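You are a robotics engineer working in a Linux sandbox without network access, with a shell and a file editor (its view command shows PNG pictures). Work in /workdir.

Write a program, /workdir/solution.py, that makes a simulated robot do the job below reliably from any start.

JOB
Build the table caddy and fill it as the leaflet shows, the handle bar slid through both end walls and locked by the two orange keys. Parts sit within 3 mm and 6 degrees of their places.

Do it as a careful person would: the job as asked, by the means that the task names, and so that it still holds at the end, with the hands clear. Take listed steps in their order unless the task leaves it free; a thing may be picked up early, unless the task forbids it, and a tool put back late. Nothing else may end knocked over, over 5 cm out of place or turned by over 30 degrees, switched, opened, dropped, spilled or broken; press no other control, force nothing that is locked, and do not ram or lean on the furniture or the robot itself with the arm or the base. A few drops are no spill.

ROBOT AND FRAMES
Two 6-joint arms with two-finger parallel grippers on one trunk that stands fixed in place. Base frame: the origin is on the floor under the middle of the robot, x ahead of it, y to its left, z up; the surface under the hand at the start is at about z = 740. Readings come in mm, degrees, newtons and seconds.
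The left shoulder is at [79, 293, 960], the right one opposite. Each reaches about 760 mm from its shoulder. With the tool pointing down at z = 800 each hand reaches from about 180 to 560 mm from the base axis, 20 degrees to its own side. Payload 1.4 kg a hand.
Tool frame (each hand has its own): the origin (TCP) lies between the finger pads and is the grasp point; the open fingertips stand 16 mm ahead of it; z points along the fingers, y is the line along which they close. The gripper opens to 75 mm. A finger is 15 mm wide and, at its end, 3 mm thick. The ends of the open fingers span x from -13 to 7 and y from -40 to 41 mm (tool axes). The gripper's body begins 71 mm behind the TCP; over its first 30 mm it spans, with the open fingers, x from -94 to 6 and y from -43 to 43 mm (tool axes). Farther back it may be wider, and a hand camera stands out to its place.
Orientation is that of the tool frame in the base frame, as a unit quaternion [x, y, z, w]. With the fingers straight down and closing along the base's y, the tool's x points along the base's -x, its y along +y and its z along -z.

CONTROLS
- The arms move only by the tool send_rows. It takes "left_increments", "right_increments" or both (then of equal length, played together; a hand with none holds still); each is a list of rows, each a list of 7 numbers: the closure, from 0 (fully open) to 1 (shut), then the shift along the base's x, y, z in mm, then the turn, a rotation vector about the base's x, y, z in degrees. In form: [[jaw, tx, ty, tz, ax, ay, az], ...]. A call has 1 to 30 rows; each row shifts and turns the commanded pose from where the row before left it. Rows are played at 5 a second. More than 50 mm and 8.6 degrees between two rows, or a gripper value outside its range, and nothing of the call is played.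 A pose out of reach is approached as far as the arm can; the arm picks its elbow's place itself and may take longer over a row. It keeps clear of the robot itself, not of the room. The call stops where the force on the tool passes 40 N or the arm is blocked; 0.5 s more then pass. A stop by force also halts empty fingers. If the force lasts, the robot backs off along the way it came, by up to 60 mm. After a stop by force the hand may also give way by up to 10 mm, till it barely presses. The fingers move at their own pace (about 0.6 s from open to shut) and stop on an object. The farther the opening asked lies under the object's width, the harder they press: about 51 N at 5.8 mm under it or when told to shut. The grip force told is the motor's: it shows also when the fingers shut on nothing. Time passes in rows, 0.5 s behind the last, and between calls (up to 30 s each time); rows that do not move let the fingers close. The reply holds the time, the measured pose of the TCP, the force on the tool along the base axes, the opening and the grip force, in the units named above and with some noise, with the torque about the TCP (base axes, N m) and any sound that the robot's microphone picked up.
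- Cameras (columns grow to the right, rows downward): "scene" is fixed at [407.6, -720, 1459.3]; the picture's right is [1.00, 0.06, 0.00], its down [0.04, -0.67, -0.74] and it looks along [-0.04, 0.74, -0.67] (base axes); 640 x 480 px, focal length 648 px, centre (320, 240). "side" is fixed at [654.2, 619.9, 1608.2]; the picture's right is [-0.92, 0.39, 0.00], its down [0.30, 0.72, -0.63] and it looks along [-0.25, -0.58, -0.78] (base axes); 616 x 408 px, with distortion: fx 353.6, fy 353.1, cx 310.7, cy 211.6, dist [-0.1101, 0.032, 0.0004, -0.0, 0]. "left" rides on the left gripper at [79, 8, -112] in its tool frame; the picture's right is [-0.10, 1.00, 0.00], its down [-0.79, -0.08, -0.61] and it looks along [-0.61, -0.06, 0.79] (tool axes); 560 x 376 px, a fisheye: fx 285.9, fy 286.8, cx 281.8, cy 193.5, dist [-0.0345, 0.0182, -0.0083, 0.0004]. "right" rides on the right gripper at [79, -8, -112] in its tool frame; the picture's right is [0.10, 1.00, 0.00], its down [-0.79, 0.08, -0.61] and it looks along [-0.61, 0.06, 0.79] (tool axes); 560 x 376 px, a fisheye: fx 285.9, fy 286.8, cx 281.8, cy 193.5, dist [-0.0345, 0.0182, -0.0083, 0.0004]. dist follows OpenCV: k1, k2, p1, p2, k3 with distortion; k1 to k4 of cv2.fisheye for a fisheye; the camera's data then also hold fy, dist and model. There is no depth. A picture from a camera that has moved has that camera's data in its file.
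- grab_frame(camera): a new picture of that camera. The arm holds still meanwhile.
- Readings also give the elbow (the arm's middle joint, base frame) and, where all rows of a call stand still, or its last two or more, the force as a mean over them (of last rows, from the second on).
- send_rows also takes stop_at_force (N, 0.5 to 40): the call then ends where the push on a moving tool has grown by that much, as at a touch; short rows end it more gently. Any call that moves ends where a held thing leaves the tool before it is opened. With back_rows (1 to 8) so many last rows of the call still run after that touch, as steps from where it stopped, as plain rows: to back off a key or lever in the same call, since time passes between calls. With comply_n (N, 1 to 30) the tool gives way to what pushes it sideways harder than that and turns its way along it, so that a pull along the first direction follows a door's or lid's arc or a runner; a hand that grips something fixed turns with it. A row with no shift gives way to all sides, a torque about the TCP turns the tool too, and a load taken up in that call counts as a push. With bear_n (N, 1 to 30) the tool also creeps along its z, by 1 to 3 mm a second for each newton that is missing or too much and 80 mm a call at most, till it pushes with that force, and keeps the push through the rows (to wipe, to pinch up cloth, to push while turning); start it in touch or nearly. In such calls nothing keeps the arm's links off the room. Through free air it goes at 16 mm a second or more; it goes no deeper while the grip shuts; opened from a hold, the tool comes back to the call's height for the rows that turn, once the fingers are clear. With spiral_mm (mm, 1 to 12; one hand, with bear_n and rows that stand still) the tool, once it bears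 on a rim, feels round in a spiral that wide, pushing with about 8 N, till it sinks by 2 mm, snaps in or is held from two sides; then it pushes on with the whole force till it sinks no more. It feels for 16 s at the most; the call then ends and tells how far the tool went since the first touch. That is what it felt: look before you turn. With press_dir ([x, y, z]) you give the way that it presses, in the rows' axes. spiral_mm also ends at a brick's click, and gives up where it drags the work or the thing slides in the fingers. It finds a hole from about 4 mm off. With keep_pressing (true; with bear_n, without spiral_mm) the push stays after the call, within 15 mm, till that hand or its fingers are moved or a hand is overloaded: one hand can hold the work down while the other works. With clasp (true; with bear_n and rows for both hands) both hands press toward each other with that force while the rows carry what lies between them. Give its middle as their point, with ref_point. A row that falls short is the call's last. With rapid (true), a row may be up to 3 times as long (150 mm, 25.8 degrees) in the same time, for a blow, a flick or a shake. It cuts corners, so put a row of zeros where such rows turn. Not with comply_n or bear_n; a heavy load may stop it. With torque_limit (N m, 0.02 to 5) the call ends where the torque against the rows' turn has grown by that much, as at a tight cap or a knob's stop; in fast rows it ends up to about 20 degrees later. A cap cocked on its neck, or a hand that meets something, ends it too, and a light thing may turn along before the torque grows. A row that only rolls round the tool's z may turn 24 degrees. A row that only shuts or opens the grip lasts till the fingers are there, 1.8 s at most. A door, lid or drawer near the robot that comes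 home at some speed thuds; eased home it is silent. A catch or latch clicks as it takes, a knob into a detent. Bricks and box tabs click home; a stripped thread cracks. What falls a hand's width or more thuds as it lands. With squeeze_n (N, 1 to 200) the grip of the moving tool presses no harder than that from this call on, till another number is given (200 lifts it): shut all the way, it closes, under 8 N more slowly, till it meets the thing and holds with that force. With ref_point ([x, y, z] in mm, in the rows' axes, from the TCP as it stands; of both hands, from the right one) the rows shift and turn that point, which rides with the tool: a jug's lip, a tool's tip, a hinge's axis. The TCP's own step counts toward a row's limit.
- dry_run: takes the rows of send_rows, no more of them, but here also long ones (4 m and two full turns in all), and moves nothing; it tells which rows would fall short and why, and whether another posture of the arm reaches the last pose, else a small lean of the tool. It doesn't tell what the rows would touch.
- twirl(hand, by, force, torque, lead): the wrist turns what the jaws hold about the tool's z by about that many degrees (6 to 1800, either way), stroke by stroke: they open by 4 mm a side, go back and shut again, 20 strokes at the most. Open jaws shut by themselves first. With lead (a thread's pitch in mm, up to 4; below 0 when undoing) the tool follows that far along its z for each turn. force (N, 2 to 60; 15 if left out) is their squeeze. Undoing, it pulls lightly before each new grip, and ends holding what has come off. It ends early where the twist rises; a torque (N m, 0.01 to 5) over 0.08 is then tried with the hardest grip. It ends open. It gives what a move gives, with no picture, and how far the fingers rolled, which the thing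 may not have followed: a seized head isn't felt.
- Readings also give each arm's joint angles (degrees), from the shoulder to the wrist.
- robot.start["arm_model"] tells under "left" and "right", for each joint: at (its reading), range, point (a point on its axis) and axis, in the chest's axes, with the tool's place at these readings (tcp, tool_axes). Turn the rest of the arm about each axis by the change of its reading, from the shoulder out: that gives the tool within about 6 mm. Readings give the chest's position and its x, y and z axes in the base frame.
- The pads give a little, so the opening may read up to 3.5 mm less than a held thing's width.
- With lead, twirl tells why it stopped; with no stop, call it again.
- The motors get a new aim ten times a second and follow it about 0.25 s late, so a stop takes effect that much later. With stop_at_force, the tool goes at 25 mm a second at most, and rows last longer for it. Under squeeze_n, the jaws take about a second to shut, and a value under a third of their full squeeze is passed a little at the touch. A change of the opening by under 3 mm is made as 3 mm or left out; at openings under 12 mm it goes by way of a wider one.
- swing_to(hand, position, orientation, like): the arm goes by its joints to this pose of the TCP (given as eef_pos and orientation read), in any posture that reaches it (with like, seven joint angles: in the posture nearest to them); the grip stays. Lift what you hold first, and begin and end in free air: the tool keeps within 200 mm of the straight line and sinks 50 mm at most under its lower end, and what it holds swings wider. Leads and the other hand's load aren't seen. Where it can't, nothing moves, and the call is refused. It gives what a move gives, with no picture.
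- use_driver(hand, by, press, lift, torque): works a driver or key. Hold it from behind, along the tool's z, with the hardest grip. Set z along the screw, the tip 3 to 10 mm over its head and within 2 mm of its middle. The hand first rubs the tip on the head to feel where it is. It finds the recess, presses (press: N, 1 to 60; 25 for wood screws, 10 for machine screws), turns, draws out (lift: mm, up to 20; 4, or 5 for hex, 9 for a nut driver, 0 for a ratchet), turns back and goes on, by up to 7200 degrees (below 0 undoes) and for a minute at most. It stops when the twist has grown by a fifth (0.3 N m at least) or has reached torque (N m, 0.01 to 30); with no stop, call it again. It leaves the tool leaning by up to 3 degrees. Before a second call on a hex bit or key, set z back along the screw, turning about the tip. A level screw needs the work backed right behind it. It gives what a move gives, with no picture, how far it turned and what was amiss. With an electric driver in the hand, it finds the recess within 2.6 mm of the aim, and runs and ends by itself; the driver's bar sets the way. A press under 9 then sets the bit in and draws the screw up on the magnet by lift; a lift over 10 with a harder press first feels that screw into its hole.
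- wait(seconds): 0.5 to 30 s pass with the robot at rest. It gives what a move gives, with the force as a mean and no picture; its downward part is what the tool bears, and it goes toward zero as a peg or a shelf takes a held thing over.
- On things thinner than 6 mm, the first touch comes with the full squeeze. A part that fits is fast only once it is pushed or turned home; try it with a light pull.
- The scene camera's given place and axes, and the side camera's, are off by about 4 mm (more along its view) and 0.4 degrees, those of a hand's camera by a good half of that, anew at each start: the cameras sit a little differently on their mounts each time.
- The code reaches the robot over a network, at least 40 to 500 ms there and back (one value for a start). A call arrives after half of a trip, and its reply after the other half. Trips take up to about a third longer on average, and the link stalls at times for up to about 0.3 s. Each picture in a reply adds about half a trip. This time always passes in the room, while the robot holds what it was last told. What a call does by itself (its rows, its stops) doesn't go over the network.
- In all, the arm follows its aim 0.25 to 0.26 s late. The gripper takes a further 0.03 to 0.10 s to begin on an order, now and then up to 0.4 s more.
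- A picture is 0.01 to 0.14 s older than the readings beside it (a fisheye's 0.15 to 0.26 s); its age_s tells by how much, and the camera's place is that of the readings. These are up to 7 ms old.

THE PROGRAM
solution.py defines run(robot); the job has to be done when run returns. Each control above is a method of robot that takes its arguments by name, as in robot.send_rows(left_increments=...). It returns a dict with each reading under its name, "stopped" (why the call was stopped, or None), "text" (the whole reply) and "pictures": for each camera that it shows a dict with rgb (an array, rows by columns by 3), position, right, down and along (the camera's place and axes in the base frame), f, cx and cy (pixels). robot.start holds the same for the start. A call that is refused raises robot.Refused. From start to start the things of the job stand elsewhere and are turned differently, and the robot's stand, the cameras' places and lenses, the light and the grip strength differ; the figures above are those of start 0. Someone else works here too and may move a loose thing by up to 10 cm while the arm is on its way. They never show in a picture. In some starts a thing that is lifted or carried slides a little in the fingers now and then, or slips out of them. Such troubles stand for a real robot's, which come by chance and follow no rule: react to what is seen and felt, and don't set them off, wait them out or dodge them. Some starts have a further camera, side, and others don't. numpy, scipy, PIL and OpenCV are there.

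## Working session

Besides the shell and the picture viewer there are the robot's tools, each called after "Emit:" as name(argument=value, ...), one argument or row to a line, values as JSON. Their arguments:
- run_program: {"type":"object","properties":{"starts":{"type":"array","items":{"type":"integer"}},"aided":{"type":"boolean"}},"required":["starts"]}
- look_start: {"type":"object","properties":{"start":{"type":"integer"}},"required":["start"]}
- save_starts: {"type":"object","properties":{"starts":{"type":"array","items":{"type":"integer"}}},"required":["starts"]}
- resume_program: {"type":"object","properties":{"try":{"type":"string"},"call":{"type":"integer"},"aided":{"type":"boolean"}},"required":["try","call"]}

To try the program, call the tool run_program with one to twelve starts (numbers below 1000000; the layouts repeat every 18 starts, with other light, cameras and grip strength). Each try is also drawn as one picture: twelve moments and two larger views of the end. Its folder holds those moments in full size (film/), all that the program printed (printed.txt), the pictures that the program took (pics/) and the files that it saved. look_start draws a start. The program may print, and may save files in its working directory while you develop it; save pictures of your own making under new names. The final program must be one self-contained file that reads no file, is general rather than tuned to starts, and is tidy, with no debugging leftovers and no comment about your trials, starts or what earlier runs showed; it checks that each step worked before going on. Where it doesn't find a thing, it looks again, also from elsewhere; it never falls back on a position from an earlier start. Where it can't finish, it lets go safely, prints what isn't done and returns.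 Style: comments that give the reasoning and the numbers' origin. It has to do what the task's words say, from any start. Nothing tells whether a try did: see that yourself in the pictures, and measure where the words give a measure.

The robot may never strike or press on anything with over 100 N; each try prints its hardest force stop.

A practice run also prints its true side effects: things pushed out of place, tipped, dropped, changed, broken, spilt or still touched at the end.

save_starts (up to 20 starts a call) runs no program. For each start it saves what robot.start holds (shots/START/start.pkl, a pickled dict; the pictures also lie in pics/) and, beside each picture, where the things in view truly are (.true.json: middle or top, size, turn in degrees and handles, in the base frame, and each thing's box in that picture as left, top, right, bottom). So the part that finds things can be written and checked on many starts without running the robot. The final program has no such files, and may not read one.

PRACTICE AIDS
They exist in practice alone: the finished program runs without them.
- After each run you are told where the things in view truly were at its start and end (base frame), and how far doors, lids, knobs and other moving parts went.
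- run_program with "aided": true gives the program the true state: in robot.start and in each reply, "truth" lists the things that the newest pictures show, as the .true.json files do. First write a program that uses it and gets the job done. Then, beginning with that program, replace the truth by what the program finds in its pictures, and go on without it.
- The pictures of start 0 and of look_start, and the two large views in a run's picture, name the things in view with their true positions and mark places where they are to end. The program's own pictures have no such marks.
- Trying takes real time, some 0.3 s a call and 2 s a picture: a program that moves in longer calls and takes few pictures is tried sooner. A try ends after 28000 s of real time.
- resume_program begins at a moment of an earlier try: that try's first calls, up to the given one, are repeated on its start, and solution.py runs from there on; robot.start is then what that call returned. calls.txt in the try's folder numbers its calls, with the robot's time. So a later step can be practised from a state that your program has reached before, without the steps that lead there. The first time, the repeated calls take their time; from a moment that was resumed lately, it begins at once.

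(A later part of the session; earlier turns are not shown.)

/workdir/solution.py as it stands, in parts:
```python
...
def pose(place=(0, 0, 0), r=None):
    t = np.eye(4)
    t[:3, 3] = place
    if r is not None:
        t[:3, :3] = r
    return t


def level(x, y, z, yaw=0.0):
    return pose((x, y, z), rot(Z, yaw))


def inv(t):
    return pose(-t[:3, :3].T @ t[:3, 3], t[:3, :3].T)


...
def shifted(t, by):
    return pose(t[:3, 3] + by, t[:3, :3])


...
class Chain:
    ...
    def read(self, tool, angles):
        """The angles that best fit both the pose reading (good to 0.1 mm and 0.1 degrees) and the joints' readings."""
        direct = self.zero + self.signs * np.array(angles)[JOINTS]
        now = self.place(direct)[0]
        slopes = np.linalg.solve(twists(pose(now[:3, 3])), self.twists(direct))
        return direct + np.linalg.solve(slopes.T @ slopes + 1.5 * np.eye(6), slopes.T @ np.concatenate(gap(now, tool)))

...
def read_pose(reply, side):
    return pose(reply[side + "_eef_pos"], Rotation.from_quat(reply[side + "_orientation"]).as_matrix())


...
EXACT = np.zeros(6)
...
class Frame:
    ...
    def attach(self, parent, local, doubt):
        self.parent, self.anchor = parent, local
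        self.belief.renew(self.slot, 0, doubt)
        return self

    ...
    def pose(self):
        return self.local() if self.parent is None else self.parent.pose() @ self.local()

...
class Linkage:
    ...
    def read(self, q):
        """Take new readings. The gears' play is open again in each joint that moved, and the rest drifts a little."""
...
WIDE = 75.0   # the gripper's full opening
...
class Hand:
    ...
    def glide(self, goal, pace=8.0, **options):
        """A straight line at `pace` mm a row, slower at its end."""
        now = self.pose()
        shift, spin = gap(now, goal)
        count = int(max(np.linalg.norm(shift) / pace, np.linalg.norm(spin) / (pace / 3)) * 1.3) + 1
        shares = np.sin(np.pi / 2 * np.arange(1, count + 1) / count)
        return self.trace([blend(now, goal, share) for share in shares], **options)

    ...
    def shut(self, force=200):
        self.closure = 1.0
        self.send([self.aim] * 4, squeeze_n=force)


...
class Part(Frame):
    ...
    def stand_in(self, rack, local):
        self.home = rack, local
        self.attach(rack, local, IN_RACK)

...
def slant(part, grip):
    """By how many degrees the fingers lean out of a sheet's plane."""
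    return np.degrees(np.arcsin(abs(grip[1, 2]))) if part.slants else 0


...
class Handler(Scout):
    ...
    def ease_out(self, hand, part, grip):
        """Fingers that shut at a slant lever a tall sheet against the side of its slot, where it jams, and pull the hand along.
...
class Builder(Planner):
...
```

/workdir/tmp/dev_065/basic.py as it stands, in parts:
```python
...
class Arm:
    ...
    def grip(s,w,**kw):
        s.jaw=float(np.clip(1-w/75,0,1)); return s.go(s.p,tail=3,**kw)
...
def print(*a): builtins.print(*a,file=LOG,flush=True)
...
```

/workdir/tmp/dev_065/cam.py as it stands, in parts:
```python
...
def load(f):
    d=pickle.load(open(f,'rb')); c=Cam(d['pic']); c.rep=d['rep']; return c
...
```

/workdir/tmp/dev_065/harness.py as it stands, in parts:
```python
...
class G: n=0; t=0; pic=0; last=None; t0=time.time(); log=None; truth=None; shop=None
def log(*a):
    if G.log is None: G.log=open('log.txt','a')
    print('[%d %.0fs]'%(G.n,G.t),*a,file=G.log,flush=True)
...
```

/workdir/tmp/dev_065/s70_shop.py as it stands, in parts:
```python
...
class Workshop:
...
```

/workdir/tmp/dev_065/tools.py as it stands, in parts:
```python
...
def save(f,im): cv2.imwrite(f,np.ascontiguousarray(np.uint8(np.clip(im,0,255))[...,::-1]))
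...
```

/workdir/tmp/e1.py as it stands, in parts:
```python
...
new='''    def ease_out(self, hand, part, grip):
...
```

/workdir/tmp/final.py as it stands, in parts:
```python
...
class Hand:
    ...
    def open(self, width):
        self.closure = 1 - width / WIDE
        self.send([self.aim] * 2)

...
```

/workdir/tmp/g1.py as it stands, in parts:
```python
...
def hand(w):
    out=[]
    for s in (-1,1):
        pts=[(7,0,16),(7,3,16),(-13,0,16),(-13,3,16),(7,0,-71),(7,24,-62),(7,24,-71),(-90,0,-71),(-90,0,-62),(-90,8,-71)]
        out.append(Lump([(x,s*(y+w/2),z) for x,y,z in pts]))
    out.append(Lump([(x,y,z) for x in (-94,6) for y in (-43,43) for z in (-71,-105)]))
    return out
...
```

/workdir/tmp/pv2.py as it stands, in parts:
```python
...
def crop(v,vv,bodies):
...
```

```bash
cd /workdir; cat > tmp/j067.txt <<'E'
95: 283 110 746 165; 268 56 772 -15; 297 164 772 -15; 283 110 772 -15; 283 110 776 -105; 337 96 821 -105; 229 125 821 -105; 283 110 877 -15; 344 94 886 -104; 223 127 886 -105; 248 91 792 51; 303 76 792 20; 264 144 803 170; 318 130 803 91
96: 330 -37 746 -14; 317 -91 772 -14; 344 17 772 166; 330 -37 772 -14; 330 -37 776 -104; 276 -24 821 -104; 385 -51 821 -104; 330 -38 877 166; 390 -53 886 77; 269 -22 886 76; 364 -17 792 -112; 309 -3 792 -146; 350 -72 803 23; 295 -56 803 21
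97: 282 102 746 179; 281 46 772 -1; 283 158 772 179; 282 102 772 -1; 282 102 776 -91; 338 102 821 -91; 226 103 821 -91; 282 103 877 -1; 345 102 886 -91; 220 104 886 -90; 253 74 792 -36; 309 74 792 -10; 254 129 803 55; 310 131 803 -81
98: 288 109 746 0; 287 165 772 -179; 288 53 772 -179; 288 109 772 -179; 287 108 776 -90; 232 108 821 -90; 344 109 821 -90; 288 109 877 1; 351 110 886 91; 226 107 886 -89; 315 136 792 24; 260 136 792 97; 315 80 803 105; 261 80 803 -6
E
python tmp/judge.py tmp/j065.txt tmp/j066.txt tmp/j067.txt; cmp solution.py tmp/final_065.py && echo same
grep -n "open(\|import \|print(\|# dev\|pickle\|truth\|TODO" solution.py | head -40; sed -n 1,45p solution.py; for d in runs/06[567]_*; do echo $d $(cat $d/printed.txt | tr '\n' ' ') scene:$(ls $d/pics | grep -c "scene.png"); done; head -3 runs/067_start96/calls.txt; awk '{print $4}' runs/067_start96/calls.txt | sort | uniq -c
```

```text
103 OK   13 parts, worst 1.1 mm 1 deg | 
93 OK   13 parts, worst 1.4 mm 1 deg | key 1.4
107 OK   13 parts, worst 1.8 mm 1 deg | hand 1.2 key 1.8
88 OK   13 parts, worst 1.7 mm 0 deg | pepp 1.3 sauc 1.7 must 1.6
90 OK   13 parts, worst 1.8 mm 1 deg | sauc 1.8
91 OK   13 parts, worst 2.3 mm 0 deg | hand 1.4 key 1.6 pepp 2.3 sauc 1.6
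92 OK   13 parts, worst 1.8 mm 0 deg | key 1.8 pepp 1.4 sauc 1.4
94 OK   13 parts, worst 2.2 mm 1 deg | end 1.4 hand 1.4 key 1.2 key 2.1 salt 1.4 pepp 2.2
95 OK   13 parts, worst 1.1 mm 1 deg | 
96 OK   13 parts, worst 1.9 mm 1 deg | key 1.4 sauc 1.2 must 1.9
97 OK   13 parts, worst 1.6 mm 1 deg | key 1.2 sauc 1.6 must 1.6
98 OK   13 parts, worst 2.2 mm 1 deg | key 1.3 key 2.2 must 1.6
same
10:import copy
12:import cv2
13:import numpy as np
14:from scipy import fft
15:from scipy.sparse.csgraph import dijkstra
16:from scipy.spatial import ConvexHull
17:from scipy.spatial.transform import Rotation
1243:    def open(self, width):
2035:        hand.open(opening)
2092:            hand.open(part.opening)
2139:            hand.open(max(hand.opening + 8, 14) if hand.closure == 1 else hand.opening)
2192:        hand.open(hand.span + 8)
2289:        taker.open(part.opening + 8)
2295:        giver.open(giver.span + 4.5)
2526:        hand.open(base.width + 2)
2865:        print("The caddy is built and filled.")
2867:        print(f"Stopped: {trouble}. Not done: {', '.join(part.name for part, _ in builder.todo)}.")
2872:            print(f"While drawing back: {trouble}.")
"""Builds the table caddy and fills it as its leaflet shows.

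The parts fit with 0.2 mm of play, while the arms' readings are some millimetres and degrees off. So one Kalman
filter holds the arms' errors, the cameras' mounts and the poses of all things, and is corrected by fitting the
things' drawn edges to each picture. One hand carries a part while the camera of the other watches it go in.

Order: survey the table; drag the base to where both arms can work on it; side walls and dividers; bottles;
end walls; handle bar; keys. Each step is checked in pictures, and is begun afresh after trouble.
"""
import copy

import cv2
import numpy as np
from scipy import fft
from scipy.sparse.csgraph import dijkstra
from scipy.spatial import ConvexHull
from scipy.spatial.transform import Rotation


# ---------------------------------------------------------------- poses (4 x 4, mm; angles in degrees)

X, Y, Z = np.eye(3)
DOWN = np.diag([-1.0, 1.0, -1.0])   # the tool's axes with the fingers straight down


def turn(vector):
    """Rotation matrix of a rotation vector in radians."""
    angle = np.sqrt(vector[0] ** 2 + vector[1] ** 2 + vector[2] ** 2)
    if angle < 1e-12:
        return np.eye(3)
    x, y, z = vector[0] / angle, vector[1] / angle, vector[2] / angle
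    k = np.array([[0, -z, y], [z, 0, -x], [-y, x, 0]])
    return np.eye(3) + np.sin(angle) * k + (1 - np.cos(angle)) * (k @ k)


def rot(axis, degrees):
    return turn(np.radians(degrees) * np.asarray(axis, float))


def rotvec(r):
    """Rotation vector (radians) of a rotation matrix."""
    v = np.array([r[2, 1] - r[1, 2], r[0, 2] - r[2, 0], r[1, 0] - r[0, 1]]) / 2
    sine, cosine = np.sqrt(v @ v), (r[0, 0] + r[1, 1] + r[2, 2] - 1) / 2
    if cosine < -0.99:
        return Rotation.from_matrix(r).as_rotvec()
runs/065_start103 The caddy is built and filled. scene:2
runs/065_start107 The caddy is built and filled. scene:3
runs/065_start88 The caddy is built and filled. scene:2
runs/065_start93 The caddy is built and filled. scene:3
runs/066_start90 The caddy is built and filled. scene:4
runs/066_start91 The caddy is built and filled. scene:3
runs/066_start92 The caddy is built and filled. scene:3
runs/066_start94 The caddy is built and filled. scene:5
runs/067_start95 The caddy is built and filled. scene:6
runs/067_start96 The caddy is built and filled. scene:6
runs/067_start97 The caddy is built and filled. scene:2
runs/067_start98 The caddy is built and filled. scene:3
1 2.3 s send_rows
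2 3.5 s wait
3 3.7 s grab_frame
    205 grab_frame
    431 send_rows
    205 wait
```

```bash
cd /workdir; python - <<'E'
from PIL import Image
import glob
fs=sorted(glob.glob('runs/06[567]_*/film.png'))
print(fs, sorted(glob.glob('runs/067_start96/film/*')))
E
grep -n -i "start [0-9]\|trial\|earlier run\|run 0\|layout" solution.py | head
```

```text
['runs/065_start103/film.png', 'runs/065_start107/film.png', 'runs/065_start88/film.png', 'runs/065_start93/film.png', 'runs/066_start90/film.png', 'runs/066_start91/film.png', 'runs/066_start92/film.png', 'runs/066_start94/film.png', 'runs/067_start95/film.png', 'runs/067_start96/film.png', 'runs/067_start97/film.png', 'runs/067_start98/film.png'] ['runs/067_start96/film/00_0s.png', 'runs/067_start96/film/01_64s.png', 'runs/067_start96/film/02_96s.png', 'runs/067_start96/film/03_157s.png', 'runs/067_start96/film/04_272s.png', 'runs/067_start96/film/05_381s.png', 'runs/067_start96/film/06_587s.png', 'runs/067_start96/film/07_767s.png', 'runs/067_start96/film/08_952s.png', 'runs/067_start96/film/09_1078s.png', 'runs/067_start96/film/10_1263s.png', 'runs/067_start96/film/11_1498s.png']
```

```bash
cd /workdir; for d in runs/06[567]_*; do echo $d $(ls $d/pics | grep "scene.png" | tr '\n' ' '); done; cat runs/06[567]_*/calls.txt | cut -d' ' -f4- | sort | uniq -c; ls runs/067_start96; cat tmp/mont.py; grep -n '"scene"' solution.py; grep -n "def recover" -A40 dev/s75_scout.py
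```

```text
runs/065_start103 000_scene.png 024_scene.png
runs/065_start107 000_scene.png 024_scene.png 832_scene.png
runs/065_start88 000_scene.png 024_scene.png
runs/065_start93 000_scene.png 025_scene.png 255_scene.png
runs/066_start90 000_scene.png 024_scene.png 251_scene.png 272_scene.png
runs/066_start91 000_scene.png 023_scene.png 058_scene.png
runs/066_start92 000_scene.png 024_scene.png 283_scene.png
runs/066_start94 000_scene.png 024_scene.png 056_scene.png 068_scene.png 089_scene.png
runs/067_start95 000_scene.png 024_scene.png 112_scene.png 160_scene.png 270_scene.png 724_scene.png
runs/067_start96 000_scene.png 024_scene.png 032_scene.png 058_scene.png 610_scene.png 645_scene.png
runs/067_start97 000_scene.png 023_scene.png
runs/067_start98 000_scene.png 024_scene.png 056_scene.png
   2227 grab_frame
   4140 send_rows
   2227 wait
calls.txt
film
film.png
pics
printed.txt
solution.py
import sys
from PIL import Image
out=sys.argv[1]; n=int(sys.argv[2]); sc=float(sys.argv[3]); fs=sys.argv[4:]
ims=[Image.open(f).convert('RGB') for f in fs]
w=max(i.size[0] for i in ims); h=max(i.size[1] for i in ims)
w=int(w*sc);h=int(h*sc)
M=Image.new('RGB',(w*n,h*((len(ims)+n-1)//n)))
for j,i in enumerate(ims): M.paste(i.resize((int(i.size[0]*sc),int(i.size[1]*sc)),Image.LANCZOS),(w*(j%n),h*(j//n)))
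M.save(out)
1556:        self.cameras["scene"] = Frame(belief).attach(None, View(robot.start["pictures"]["scene"]).told, mount)
1748:        return views + [self.searchable("scene")]
1928:                if self.relocate(thing, [view, self.searchable("scene")]):
196:    def recover(self, thing):
197-        """Look for a part that was dropped or isn't where it should be, from all lookouts and again from others."""
198-        moved = thing.known() and thing in (self.base, self.bar, *self.bottles) and thing.upright()
199-        if thing.known():
200-            thing.last_seen = thing.pose()
201-        for jitter in (0, 10, 15):
202-            views = self.overlook([hand for hand in self.hands if hand.load is None], jitter)
203-            self.keep(views)   # dev
204-            if (moved and self.relocate(thing, views)) or (thing is not self.base and self.find_fallen(thing, views)):
205-                return
206-        thing.not_at = []   # it is nowhere else, so the fingers may just have missed it
207-        raise Trouble(f"can't find the {thing.name}")
208-
209-    def look(self, hand):
210-        """Refine all that this hand's camera sees, and follow up what should show but doesn't. Gives the view."""
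211-        view = self.picture(hand.side)
212-        support = self.refine(view)
213-        for thing in [self.base] + self.bottles:
214-            if thing.parent is None and support.get(thing, 1) < SEEN and view.shown[thing] > 30 and thing.upright():
215-                view.prepare_search(self.robot_bodies())
216-                if self.relocate(thing, [view, self.searchable("scene")]):
217-                    support[thing] = 1.0
218-        if support.get(self.base, 0) > SEEN and self.family(self.base) == [self.base]:
219-            self.turn_base([view])
220-        view.support = support
221-        return view
```

View /workdir/runs/067_start96/film.png

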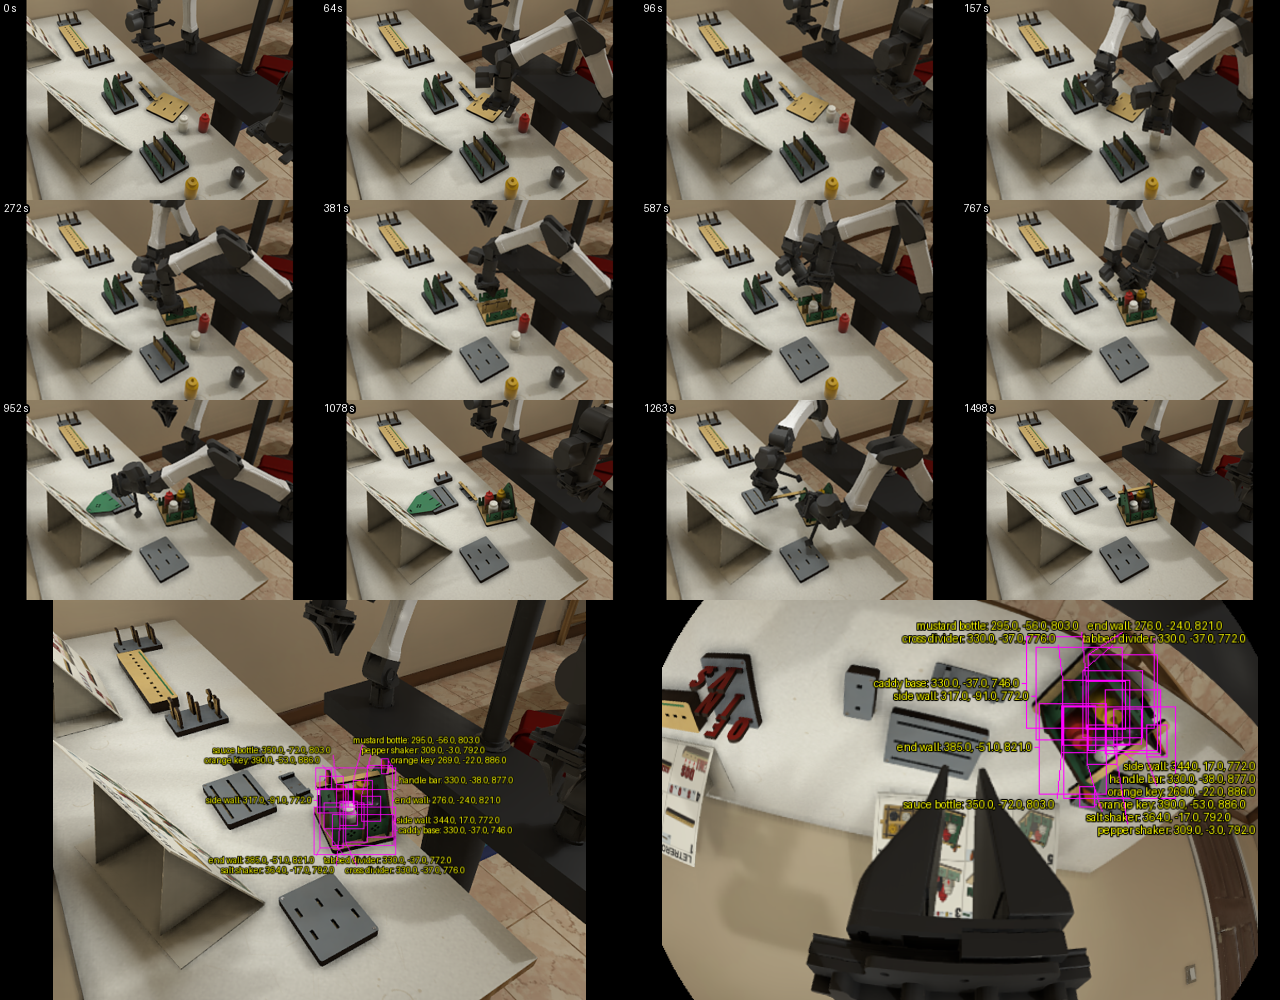

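```bash
cd /workdir; ls runs/067_start96/pics | grep png | awk -F_ '$1>=540 && $1<=615' | tr '\n' ' '; echo; sed -n 540,612p runs/067_start96/calls.txt | tr '\n' ';'; echo
python - <<'E'
from PIL import Image, ImageDraw
fs=['065_start107/pics/832','065_start93/pics/255','066_start90/pics/251','066_start90/pics/272','066_start92/pics/283','067_start95/pics/112','067_start95/pics/160','067_start95/pics/270','067_start95/pics/724','067_start96/pics/610','066_start94/pics/089','066_start91/pics/058']
M=Image.new('RGB',(640*3,480*4))
for j,f in enumerate(fs):
    im=Image.open('runs/'+f+'_scene.png').convert('RGB').resize((640,480)); ImageDraw.Draw(im).text((5,5),f,fill=(255,255,0)); M.paste(im,(640*(j%3),480*(j//3)))
M.crop((0,0,1920,960)).save('tmp/sc_a.png'); M.crop((0,960,1920,1920)).save('tmp/sc_b.png')
E
```

```text
572_left.png 579_left.png 592_left.png 595_left.png 598_left.png 601_right.png 605_right.png 608_right.png 610_scene.png 614_right.png 
540 981.2 s send_rows;541 982.4 s wait;542 982.7 s grab_frame;543 986.1 s send_rows;544 987.4 s wait;545 987.6 s grab_frame;546 991.3 s send_rows;547 992.5 s wait;548 992.7 s grab_frame;549 996.5 s send_rows;550 997.7 s wait;551 997.9 s grab_frame;552 1001.4 s send_rows;553 1002.6 s wait;554 1002.9 s grab_frame;555 1006.0 s send_rows;556 1007.2 s wait;557 1007.7 s grab_frame;558 1009.5 s wait;559 1009.8 s grab_frame;560 1022.1 s send_rows;561 1026.1 s send_rows;562 1027.3 s wait;563 1027.6 s grab_frame;564 1030.2 s send_rows;565 1031.4 s wait;566 1031.7 s grab_frame;567 1033.8 s send_rows;568 1035.6 s send_rows;569 1037.4 s send_rows;570 1038.5 s send_rows;571 1039.8 s send_rows;572 1042.0 s send_rows;573 1046.5 s send_rows;574 1048.9 s send_rows;575 1050.1 s wait;576 1050.4 s grab_frame;577 1053.9 s send_rows;578 1055.2 s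 wait;579 1055.4 s grab_frame;580 1058.8 s send_rows;581 1060.0 s wait;582 1060.3 s grab_frame;583 1063.6 s send_rows;584 1065.0 s wait;585 1065.3 s grab_frame;586 1068.8 s send_rows;587 1070.1 s wait;588 1070.3 s grab_frame;589 1073.5 s send_rows;590 1074.7 s wait;591 1075.1 s grab_frame;592 1077.4 s wait;593 1077.6 s grab_frame;594 1090.1 s send_rows;595 1094.0 s send_rows;596 1095.3 s wait;597 1095.5 s grab_frame;598 1098.1 s send_rows;599 1099.3 s send_rows;600 1100.4 s send_rows;601 1101.7 s wait;602 1101.9 s grab_frame;603 1103.2 s send_rows;604 1104.4 s send_rows;605 1106.3 s send_rows;606 1108.1 s send_rows;607 1111.0 s send_rows;608 1112.3 s wait;609 1112.5 s grab_frame;610 1118.7 s send_rows;611 1119.9 s wait;612 1120.2 s grab_frame;
```

View /workdir/tmp/sc_a.png

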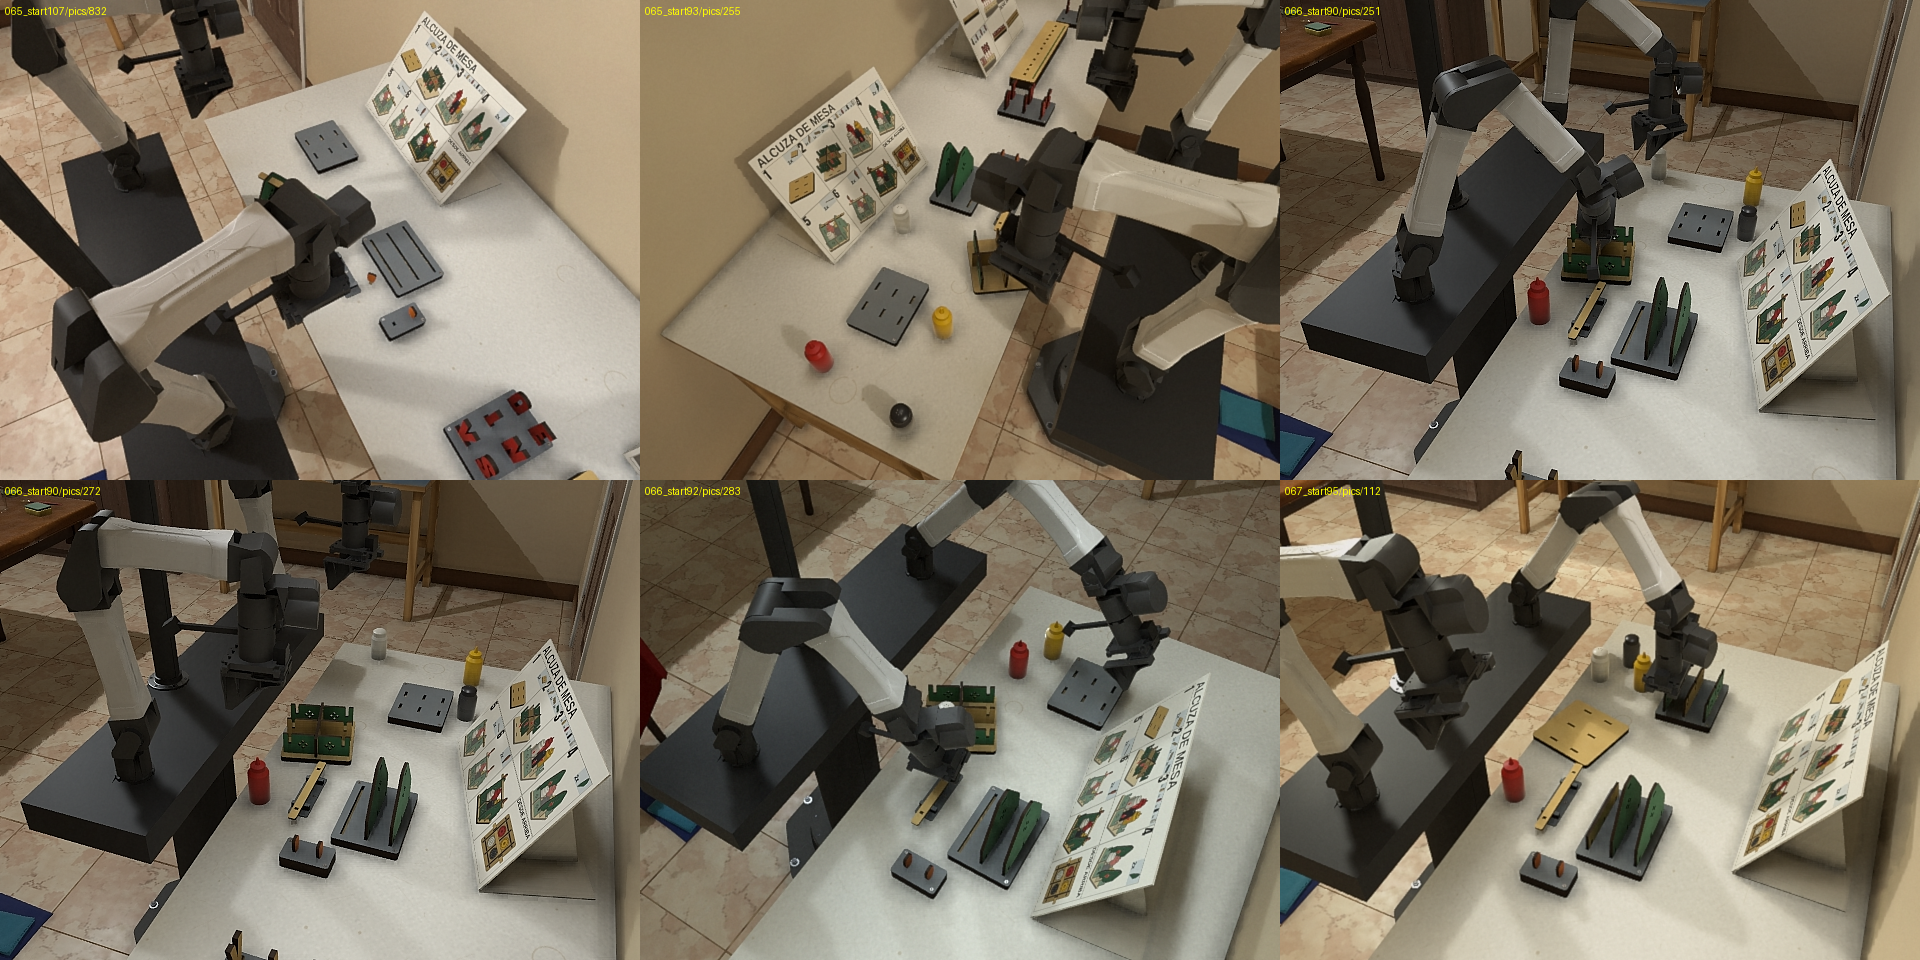

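View /workdir/tmp/sc_b.png

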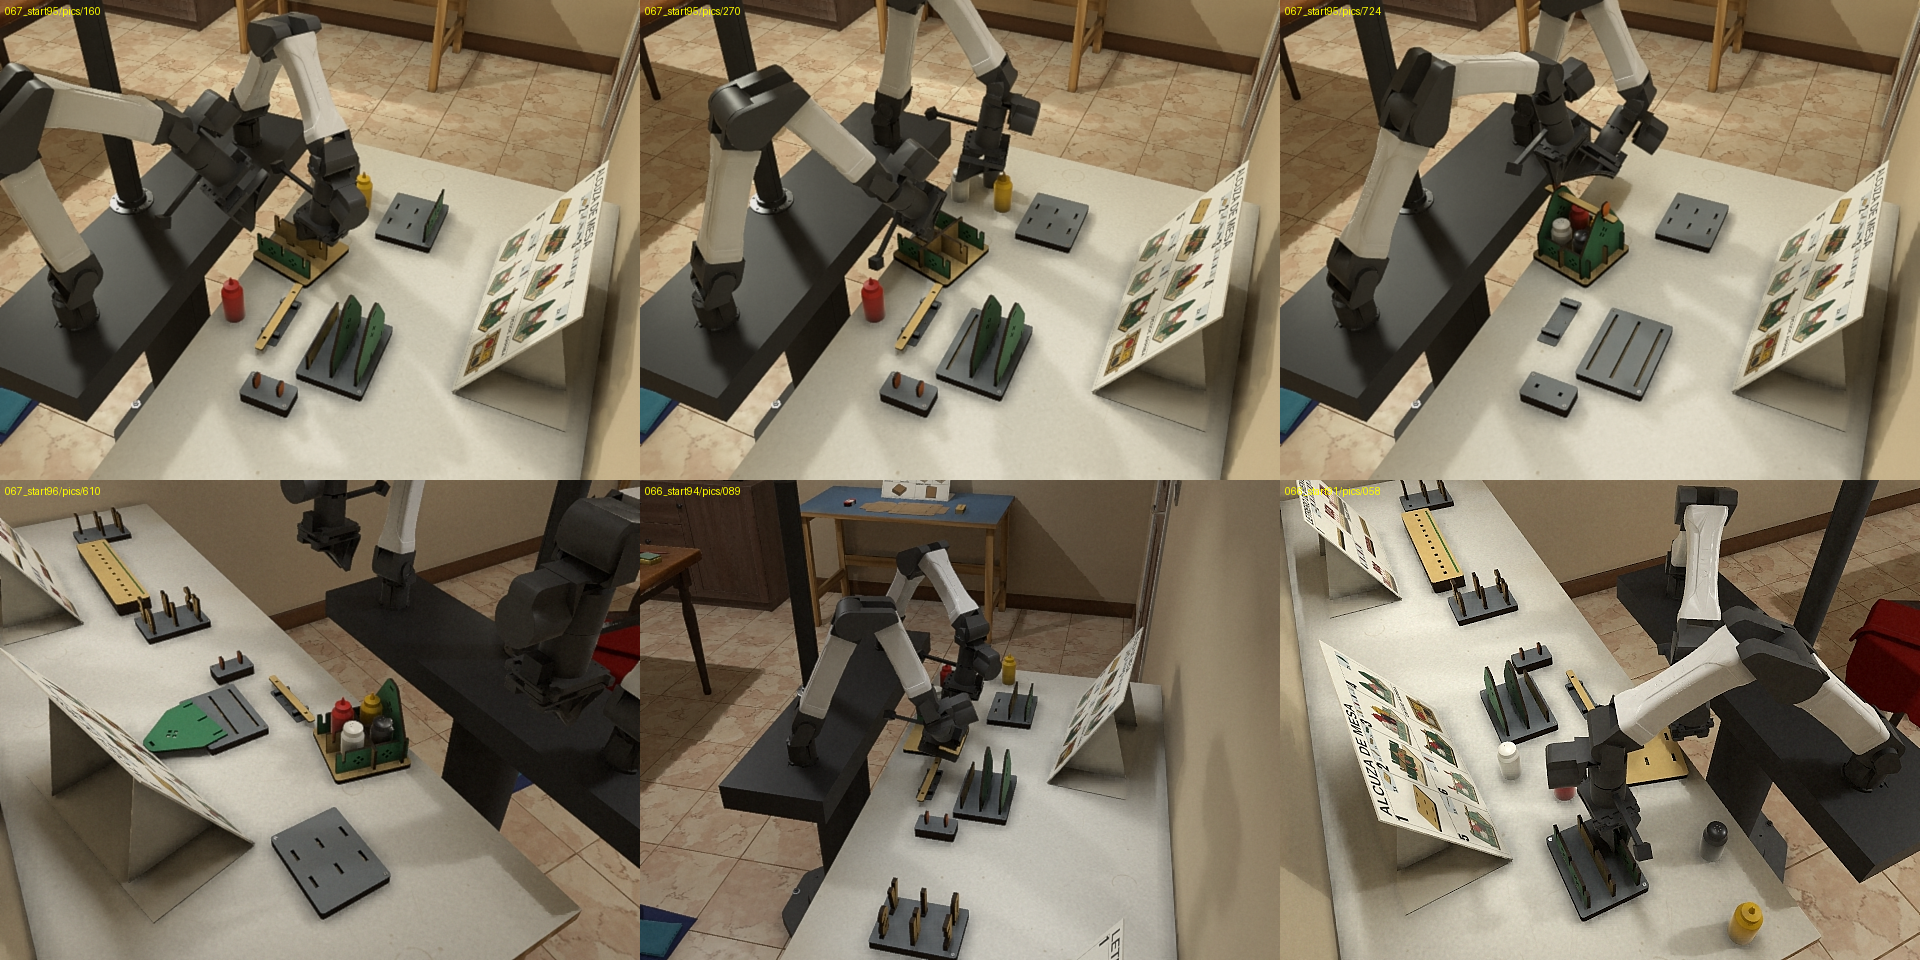

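```bash
cd /workdir; ls runs/067_start96/pics | grep png | awk -F_ '$1>=480 && $1<=600' | tr '\n' ' '; echo; sed -n 505,540p runs/067_start96/calls.txt | tr '\n' ';'; echo; ls runs/065_start107/pics | grep png | awk -F_ '$1>=750 && $1<=835' | tr '\n' ' '; echo; ls runs/065_start107/film; ls runs/067_start96/pics | grep -c png;  ls runs/067_start96/pics | grep png | tail -3; cat runs/067_start96/pics/572_left.json | head -c 600
```

```text
488_left.png 490_right.png 496_left.png 498_right.png 505_left.png 507_right.png 516_left.png 518_right.png 523_left.png 528_left.png 572_left.png 579_left.png 592_left.png 595_left.png 598_left.png 
505 916.0 s send_rows;506 917.2 s send_rows;507 918.3 s send_rows;508 919.5 s send_rows;509 920.6 s send_rows;510 922.3 s send_rows;511 923.4 s send_rows;512 924.8 s send_rows;513 927.1 s send_rows;514 928.6 s send_rows;515 929.8 s send_rows;516 930.9 s send_rows;517 937.9 s send_rows;518 939.0 s send_rows;519 940.6 s send_rows;520 942.0 s send_rows;521 948.1 s send_rows;522 949.4 s wait;523 949.6 s grab_frame;524 951.1 s send_rows;525 952.2 s send_rows;526 953.3 s send_rows;527 956.8 s send_rows;528 958.0 s wait;529 958.3 s grab_frame;530 959.7 s send_rows;531 960.9 s send_rows;532 962.0 s send_rows;533 965.5 s send_rows;534 966.7 s send_rows;535 968.2 s send_rows;536 969.6 s send_rows;537 970.7 s send_rows;538 977.3 s send_rows;539 978.8 s send_rows;540 981.2 s send_rows;
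752_left.png 754_right.png 757_left.png 759_right.png 762_left.png 764_right.png 768_left.png 770_right.png 775_left.png 777_right.png 780_left.png 782_right.png 786_left.png 788_right.png 793_left.png 795_right.png 799_right.png 803_right.png 814_left.png 817_left.png 820_left.png 824_right.png 827_right.png 830_right.png 832_scene.png 
00_0s.png
01_56s.png
02_93s.png
03_159s.png
04_223s.png
05_355s.png
06_494s.png
07_717s.png
08_837s.png
09_1038s.png
10_1214s.png
11_1412s.png
209
889_right.png
893_left.png
895_right.png
{"position": [521.6, -60.0, 830.0], "right": [0.9596, 0.2216, 0.1734], "down": [-0.2405, 0.3265, 0.914], "along": [0.1458, -0.9188, 0.3666], "f": 285.9, "cx": 281.8, "cy": 193.5, "fy": 286.8, "dist": [-0.0345, 0.0182, -0.0083, 0.0004], "model": "fisheye", "age_s": 0.196}
```

```bash
cd /workdir; python - <<'E'
from PIL import Image, ImageDraw
fs=['067_start96/pics/'+n for n in '518_right 523_left 528_left 572_left 579_left'.split()]+['065_start107/pics/'+n for n in '799_right 803_right 824_right 827_right'.split()]
M=Image.new('RGB',(560*3,376*3))
for j,f in enumerate(fs):
    im=Image.open('runs/'+f+'.png').convert('RGB'); ImageDraw.Draw(im).text((5,5),f,fill=(255,255,0)); M.paste(im,(560*(j%3),376*(j//3)))
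M.save('tmp/m.png')
E
sed -n 478,505p runs/067_start96/calls.txt | tr '\n' ';'
```

```text
478 879.2 s send_rows;479 880.4 s wait;480 880.6 s grab_frame;481 882.1 s send_rows;482 885.5 s send_rows;483 886.6 s send_rows;484 887.8 s send_rows;485 888.9 s send_rows;486 890.0 s send_rows;487 891.2 s send_rows;488 892.3 s send_rows;489 893.4 s send_rows;490 895.1 s send_rows;491 896.7 s send_rows;492 897.8 s send_rows;493 899.0 s send_rows;494 900.1 s send_rows;495 901.5 s send_rows;496 903.6 s send_rows;497 904.7 s send_rows;498 905.9 s send_rows;499 908.6 s send_rows;500 909.7 s send_rows;501 910.9 s send_rows;502 912.0 s send_rows;503 913.2 s send_rows;504 914.9 s send_rows;505 916.0 s send_rows;
```

View /workdir/tmp/m.png

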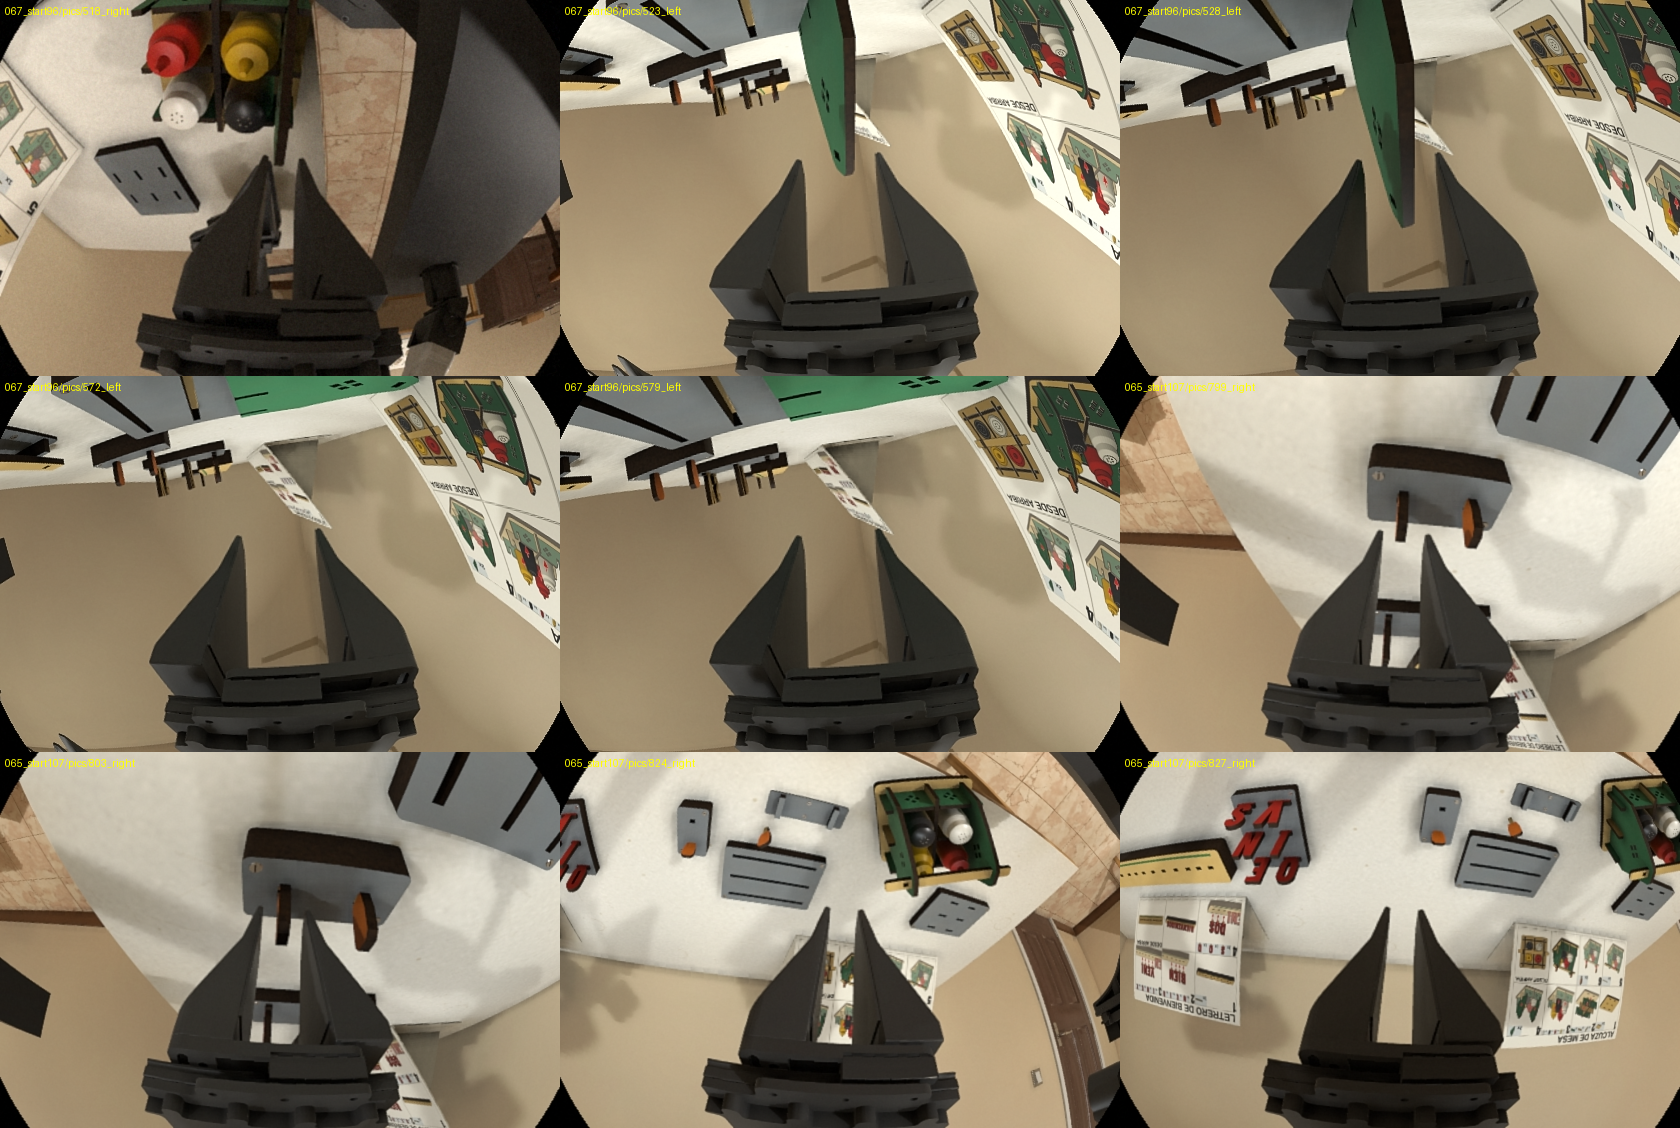

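Emit:
save_starts(
  starts=[96],
)

```text
shots/96: start.pkl, pics/000_scene.true.json, pics/000_right.true.json, pics/000_left.true.json, pics/000_side.true.json
```

```bash
cd /workdir
cat > tmp/res96.py <<'E'
import sys; sys.path.insert(0,'/workdir/dev')
from harness import *
class Fake: pass
@main
def run(robot):
    now=robot.start
    robot.start=pickle.load(open('/workdir/shots/96/start.pkl','rb'))
    w=Builder(robot); hand=w.hands[0]
    hand.read(now); hand.aim=read_pose(now,'left'); hand.closure=1-hand.opening/WIDE
    part=w.ends[1]; tool=hand.pose()
    w.right_rack.attach(None,level(520,-255,758,-90),EXACT); part.stand_in(w.right_rack,level(0,45,-12))
    upright=part.parent.pose()@part.anchor; grip=inv(upright)@tool
    log('grip',grip[:3,3],grip[:3,2],'slant',slant(part,grip),'opening',hand.opening)
    def wall():
        robot.grab_frame(camera='scene')
        return ' '.join('%s y%s t%s'%(t['centre'],t['yaw'],t.get('tilt')) for t in G.truth if 'end wall' in t['name'] and t['centre'][1]<-150)
    Workshop.note=lambda s,*a: log(*a,'F',G.last.get('left_contact_force'),G.last.get('left_finger_force'),'|',wall())
    log(wall())
    w.ease_out(hand,part,grip)
    hand.shut(part.force); log('shut',hand.opening,wall())
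    hand.glide(shifted(hand.pose(),25*Z),4,pressed=True); log('up',hand.opening,wall())
E
cp tmp/res96.py solution.py; grep -n "class Workshop" -A32 dev/s70_shop.py
```

```text
48:class Workshop:
49-    def __init__(self, robot):
50-        self.robot, self.belief = robot, Belief()
51-        belief, self.rng = self.belief, self.belief.rng
52-        self.hands = [Hand(robot, belief, side) for side in ("left", "right")]
53-        self.cameras = {hand.side: hand.camera for hand in self.hands}
54-        mount = np.array([4, 4, 7, 0.4, 0.4, 0.4])   # as stated for the scene camera
55-        self.cameras["scene"] = Frame(belief).attach(None, View(robot.start["pictures"]["scene"]).told, mount)
56-        self.left_rack, self.right_rack = Frame(belief, "left rack", LEFT_RACK), Frame(belief, "right rack", RIGHT_RACK)
57-        self.key_block, self.cradle = Frame(belief, "key block", KEY_BLOCK), Frame(belief, "cradle", CRADLE)
58-        # The base is pinched between its edge and an outer slot, in which one fingertip then stands 3.5 mm deep or more.
59-        self.base = Part(belief, "base", BASE, 75 - PITCH - 3.15, [(x - 2, 68.7, 2, 0) for x in (-28, 28)], 25, 0, 0, (8, 0, -10, -20, -30))
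60-        self.base.opening = 22
61-        self.walls = [tabbed(belief, "side wall", SIDE_WALL), tabbed(belief, "tabbed divider", DIVIDER),
62-                      tabbed(belief, "side wall", SIDE_WALL)]
63-        self.cross = notched(Part(belief, "cross divider", CROSS, 6, CROSS_SPOTS, 32, 24, 48), 10)
64-        self.ends = [end_wall(belief), end_wall(belief)]
65-        self.bottles = [bottle(belief, "salt shaker", SHAKER, WHITE), bottle(belief, "pepper shaker", SHAKER, BLACK),
66-                        bottle(belief, "sauce bottle", SQUEEZER, RED), bottle(belief, "mustard bottle", SQUEEZER, YELLOW)]
67-        self.bar = Part(belief, "handle bar", BAR, 16, BAR_SPOTS, 30, 25, 148).with_web(16, 28, [(0, 0), (40, 0), (75, 0)], 0)
68-        self.keys = [orange_key(belief), orange_key(belief)]
69-        # The racks' slots are 45 mm apart and 12 mm deep, the key block's holes 44 mm apart.
70-        for sheet, y in zip(self.walls, (-45, 0, 45)):
71-            sheet.stand_in(self.left_rack, level(0, y, 0))
72-        for sheet, y in zip([self.cross] + self.ends, (-45, 0, 45)):
73-            sheet.stand_in(self.right_rack, level(0, y, -12))
74-        for part, y in zip(self.keys, (-22, 22)):
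75-            part.stand_in(self.key_block, level(0, y, 0))
76-        self.things = [self.left_rack, self.right_rack, self.key_block, self.cradle, self.base, *self.walls, self.cross,
77-                       *self.ends, *self.bottles, self.bar, *self.keys]
78-
79-    def partner(self, hand):
80-        return self.hands[hand is self.hands[0]]
```

Emit:
resume_program(
  try="067_start96",
  call=481,
  aided=true,
)

```text
start 96: the program ran to its end; ended at 989 s after 113 calls; force stops 0; side effects: none; picture: runs/069_start96/film.png
truly, at the start (base frame, mm): caddy base middle [347.0, -86.0, 746.0], turned 24.0 degrees; side wall middle [475.0, 150.0, 778.0], turned -90.0 degrees; side wall middle [565.0, 150.0, 778.0], turned -90.0 degrees; tabbed divider middle [520.0, 150.0, 778.0], turned -90.0 degrees; cross divider middle [475.0, -255.0, 770.0], turned -90.0 degrees; end wall middle [520.0, -255.0, 815.0], turned -90.0 degrees; end wall middle [565.0, -255.0, 815.0], turned -90.0 degrees; handle bar middle [375.0, -230.0, 758.0], turned -90.0 degrees; orange key middle [413.0, -395.0, 770.0], turned -90.0 degrees; orange key middle [457.0, -395.0, 770.0], turned -90.0 degrees; salt shaker middle [371.0, 67.0, 780.0], turned 128.0 degrees; pepper shaker middle [361.0, 362.0, 780.0], turned -102.0 degrees; sauce bottle middle [297.0, 112.0, 791.0], turned 7.0 degrees; mustard bottle middle [519.0, 315.0, 791.0], turned 80.0 degrees
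truly, at the end (base frame, mm): caddy base middle [330.0, -37.0, 746.0], turned -14.0 degrees; side wall middle [316.0, -91.0, 772.0], turned -14.0 degrees; side wall middle [343.0, 18.0, 772.0], turned 166.0 degrees; tabbed divider middle [330.0, -37.0, 772.0], turned -14.0 degrees; cross divider middle [330.0, -37.0, 776.0], turned -104.0 degrees; end wall middle [276.0, -23.0, 821.0], turned -104.0 degrees; end wall middle [565.0, -255.0, 821.0], turned -90.0 degrees; handle bar middle [375.0, -230.0, 758.0], turned -90.0 degrees; orange key middle [413.0, -395.0, 770.0], turned -90.0 degrees; orange key middle [457.0, -395.0, 770.0], turned -90.0 degrees; salt shaker middle [364.0, -17.0, 792.0], turned -112.0 degrees; pepper shaker middle [310.0, -3.0, 792.0], turned -146.0 degrees; sauce bottle middle [351.0, -72.0, 803.0], turned 23.0 degrees; mustard bottle middle [295.0, -56.0, 803.0], turned 21.0 degrees; leaflet middle [748.0, -121.0, 873.0], turned -76.0 degrees; red letter o middle [535.0, -640.0, 783.0], turned -90.0 degrees
```

```bash
cd /workdir; cp tmp/final_065.py solution.py; cat runs/068_start96/log.txt | cut -c1-170
```

```text
cat: runs/068_start96/log.txt: No such file or directory
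```

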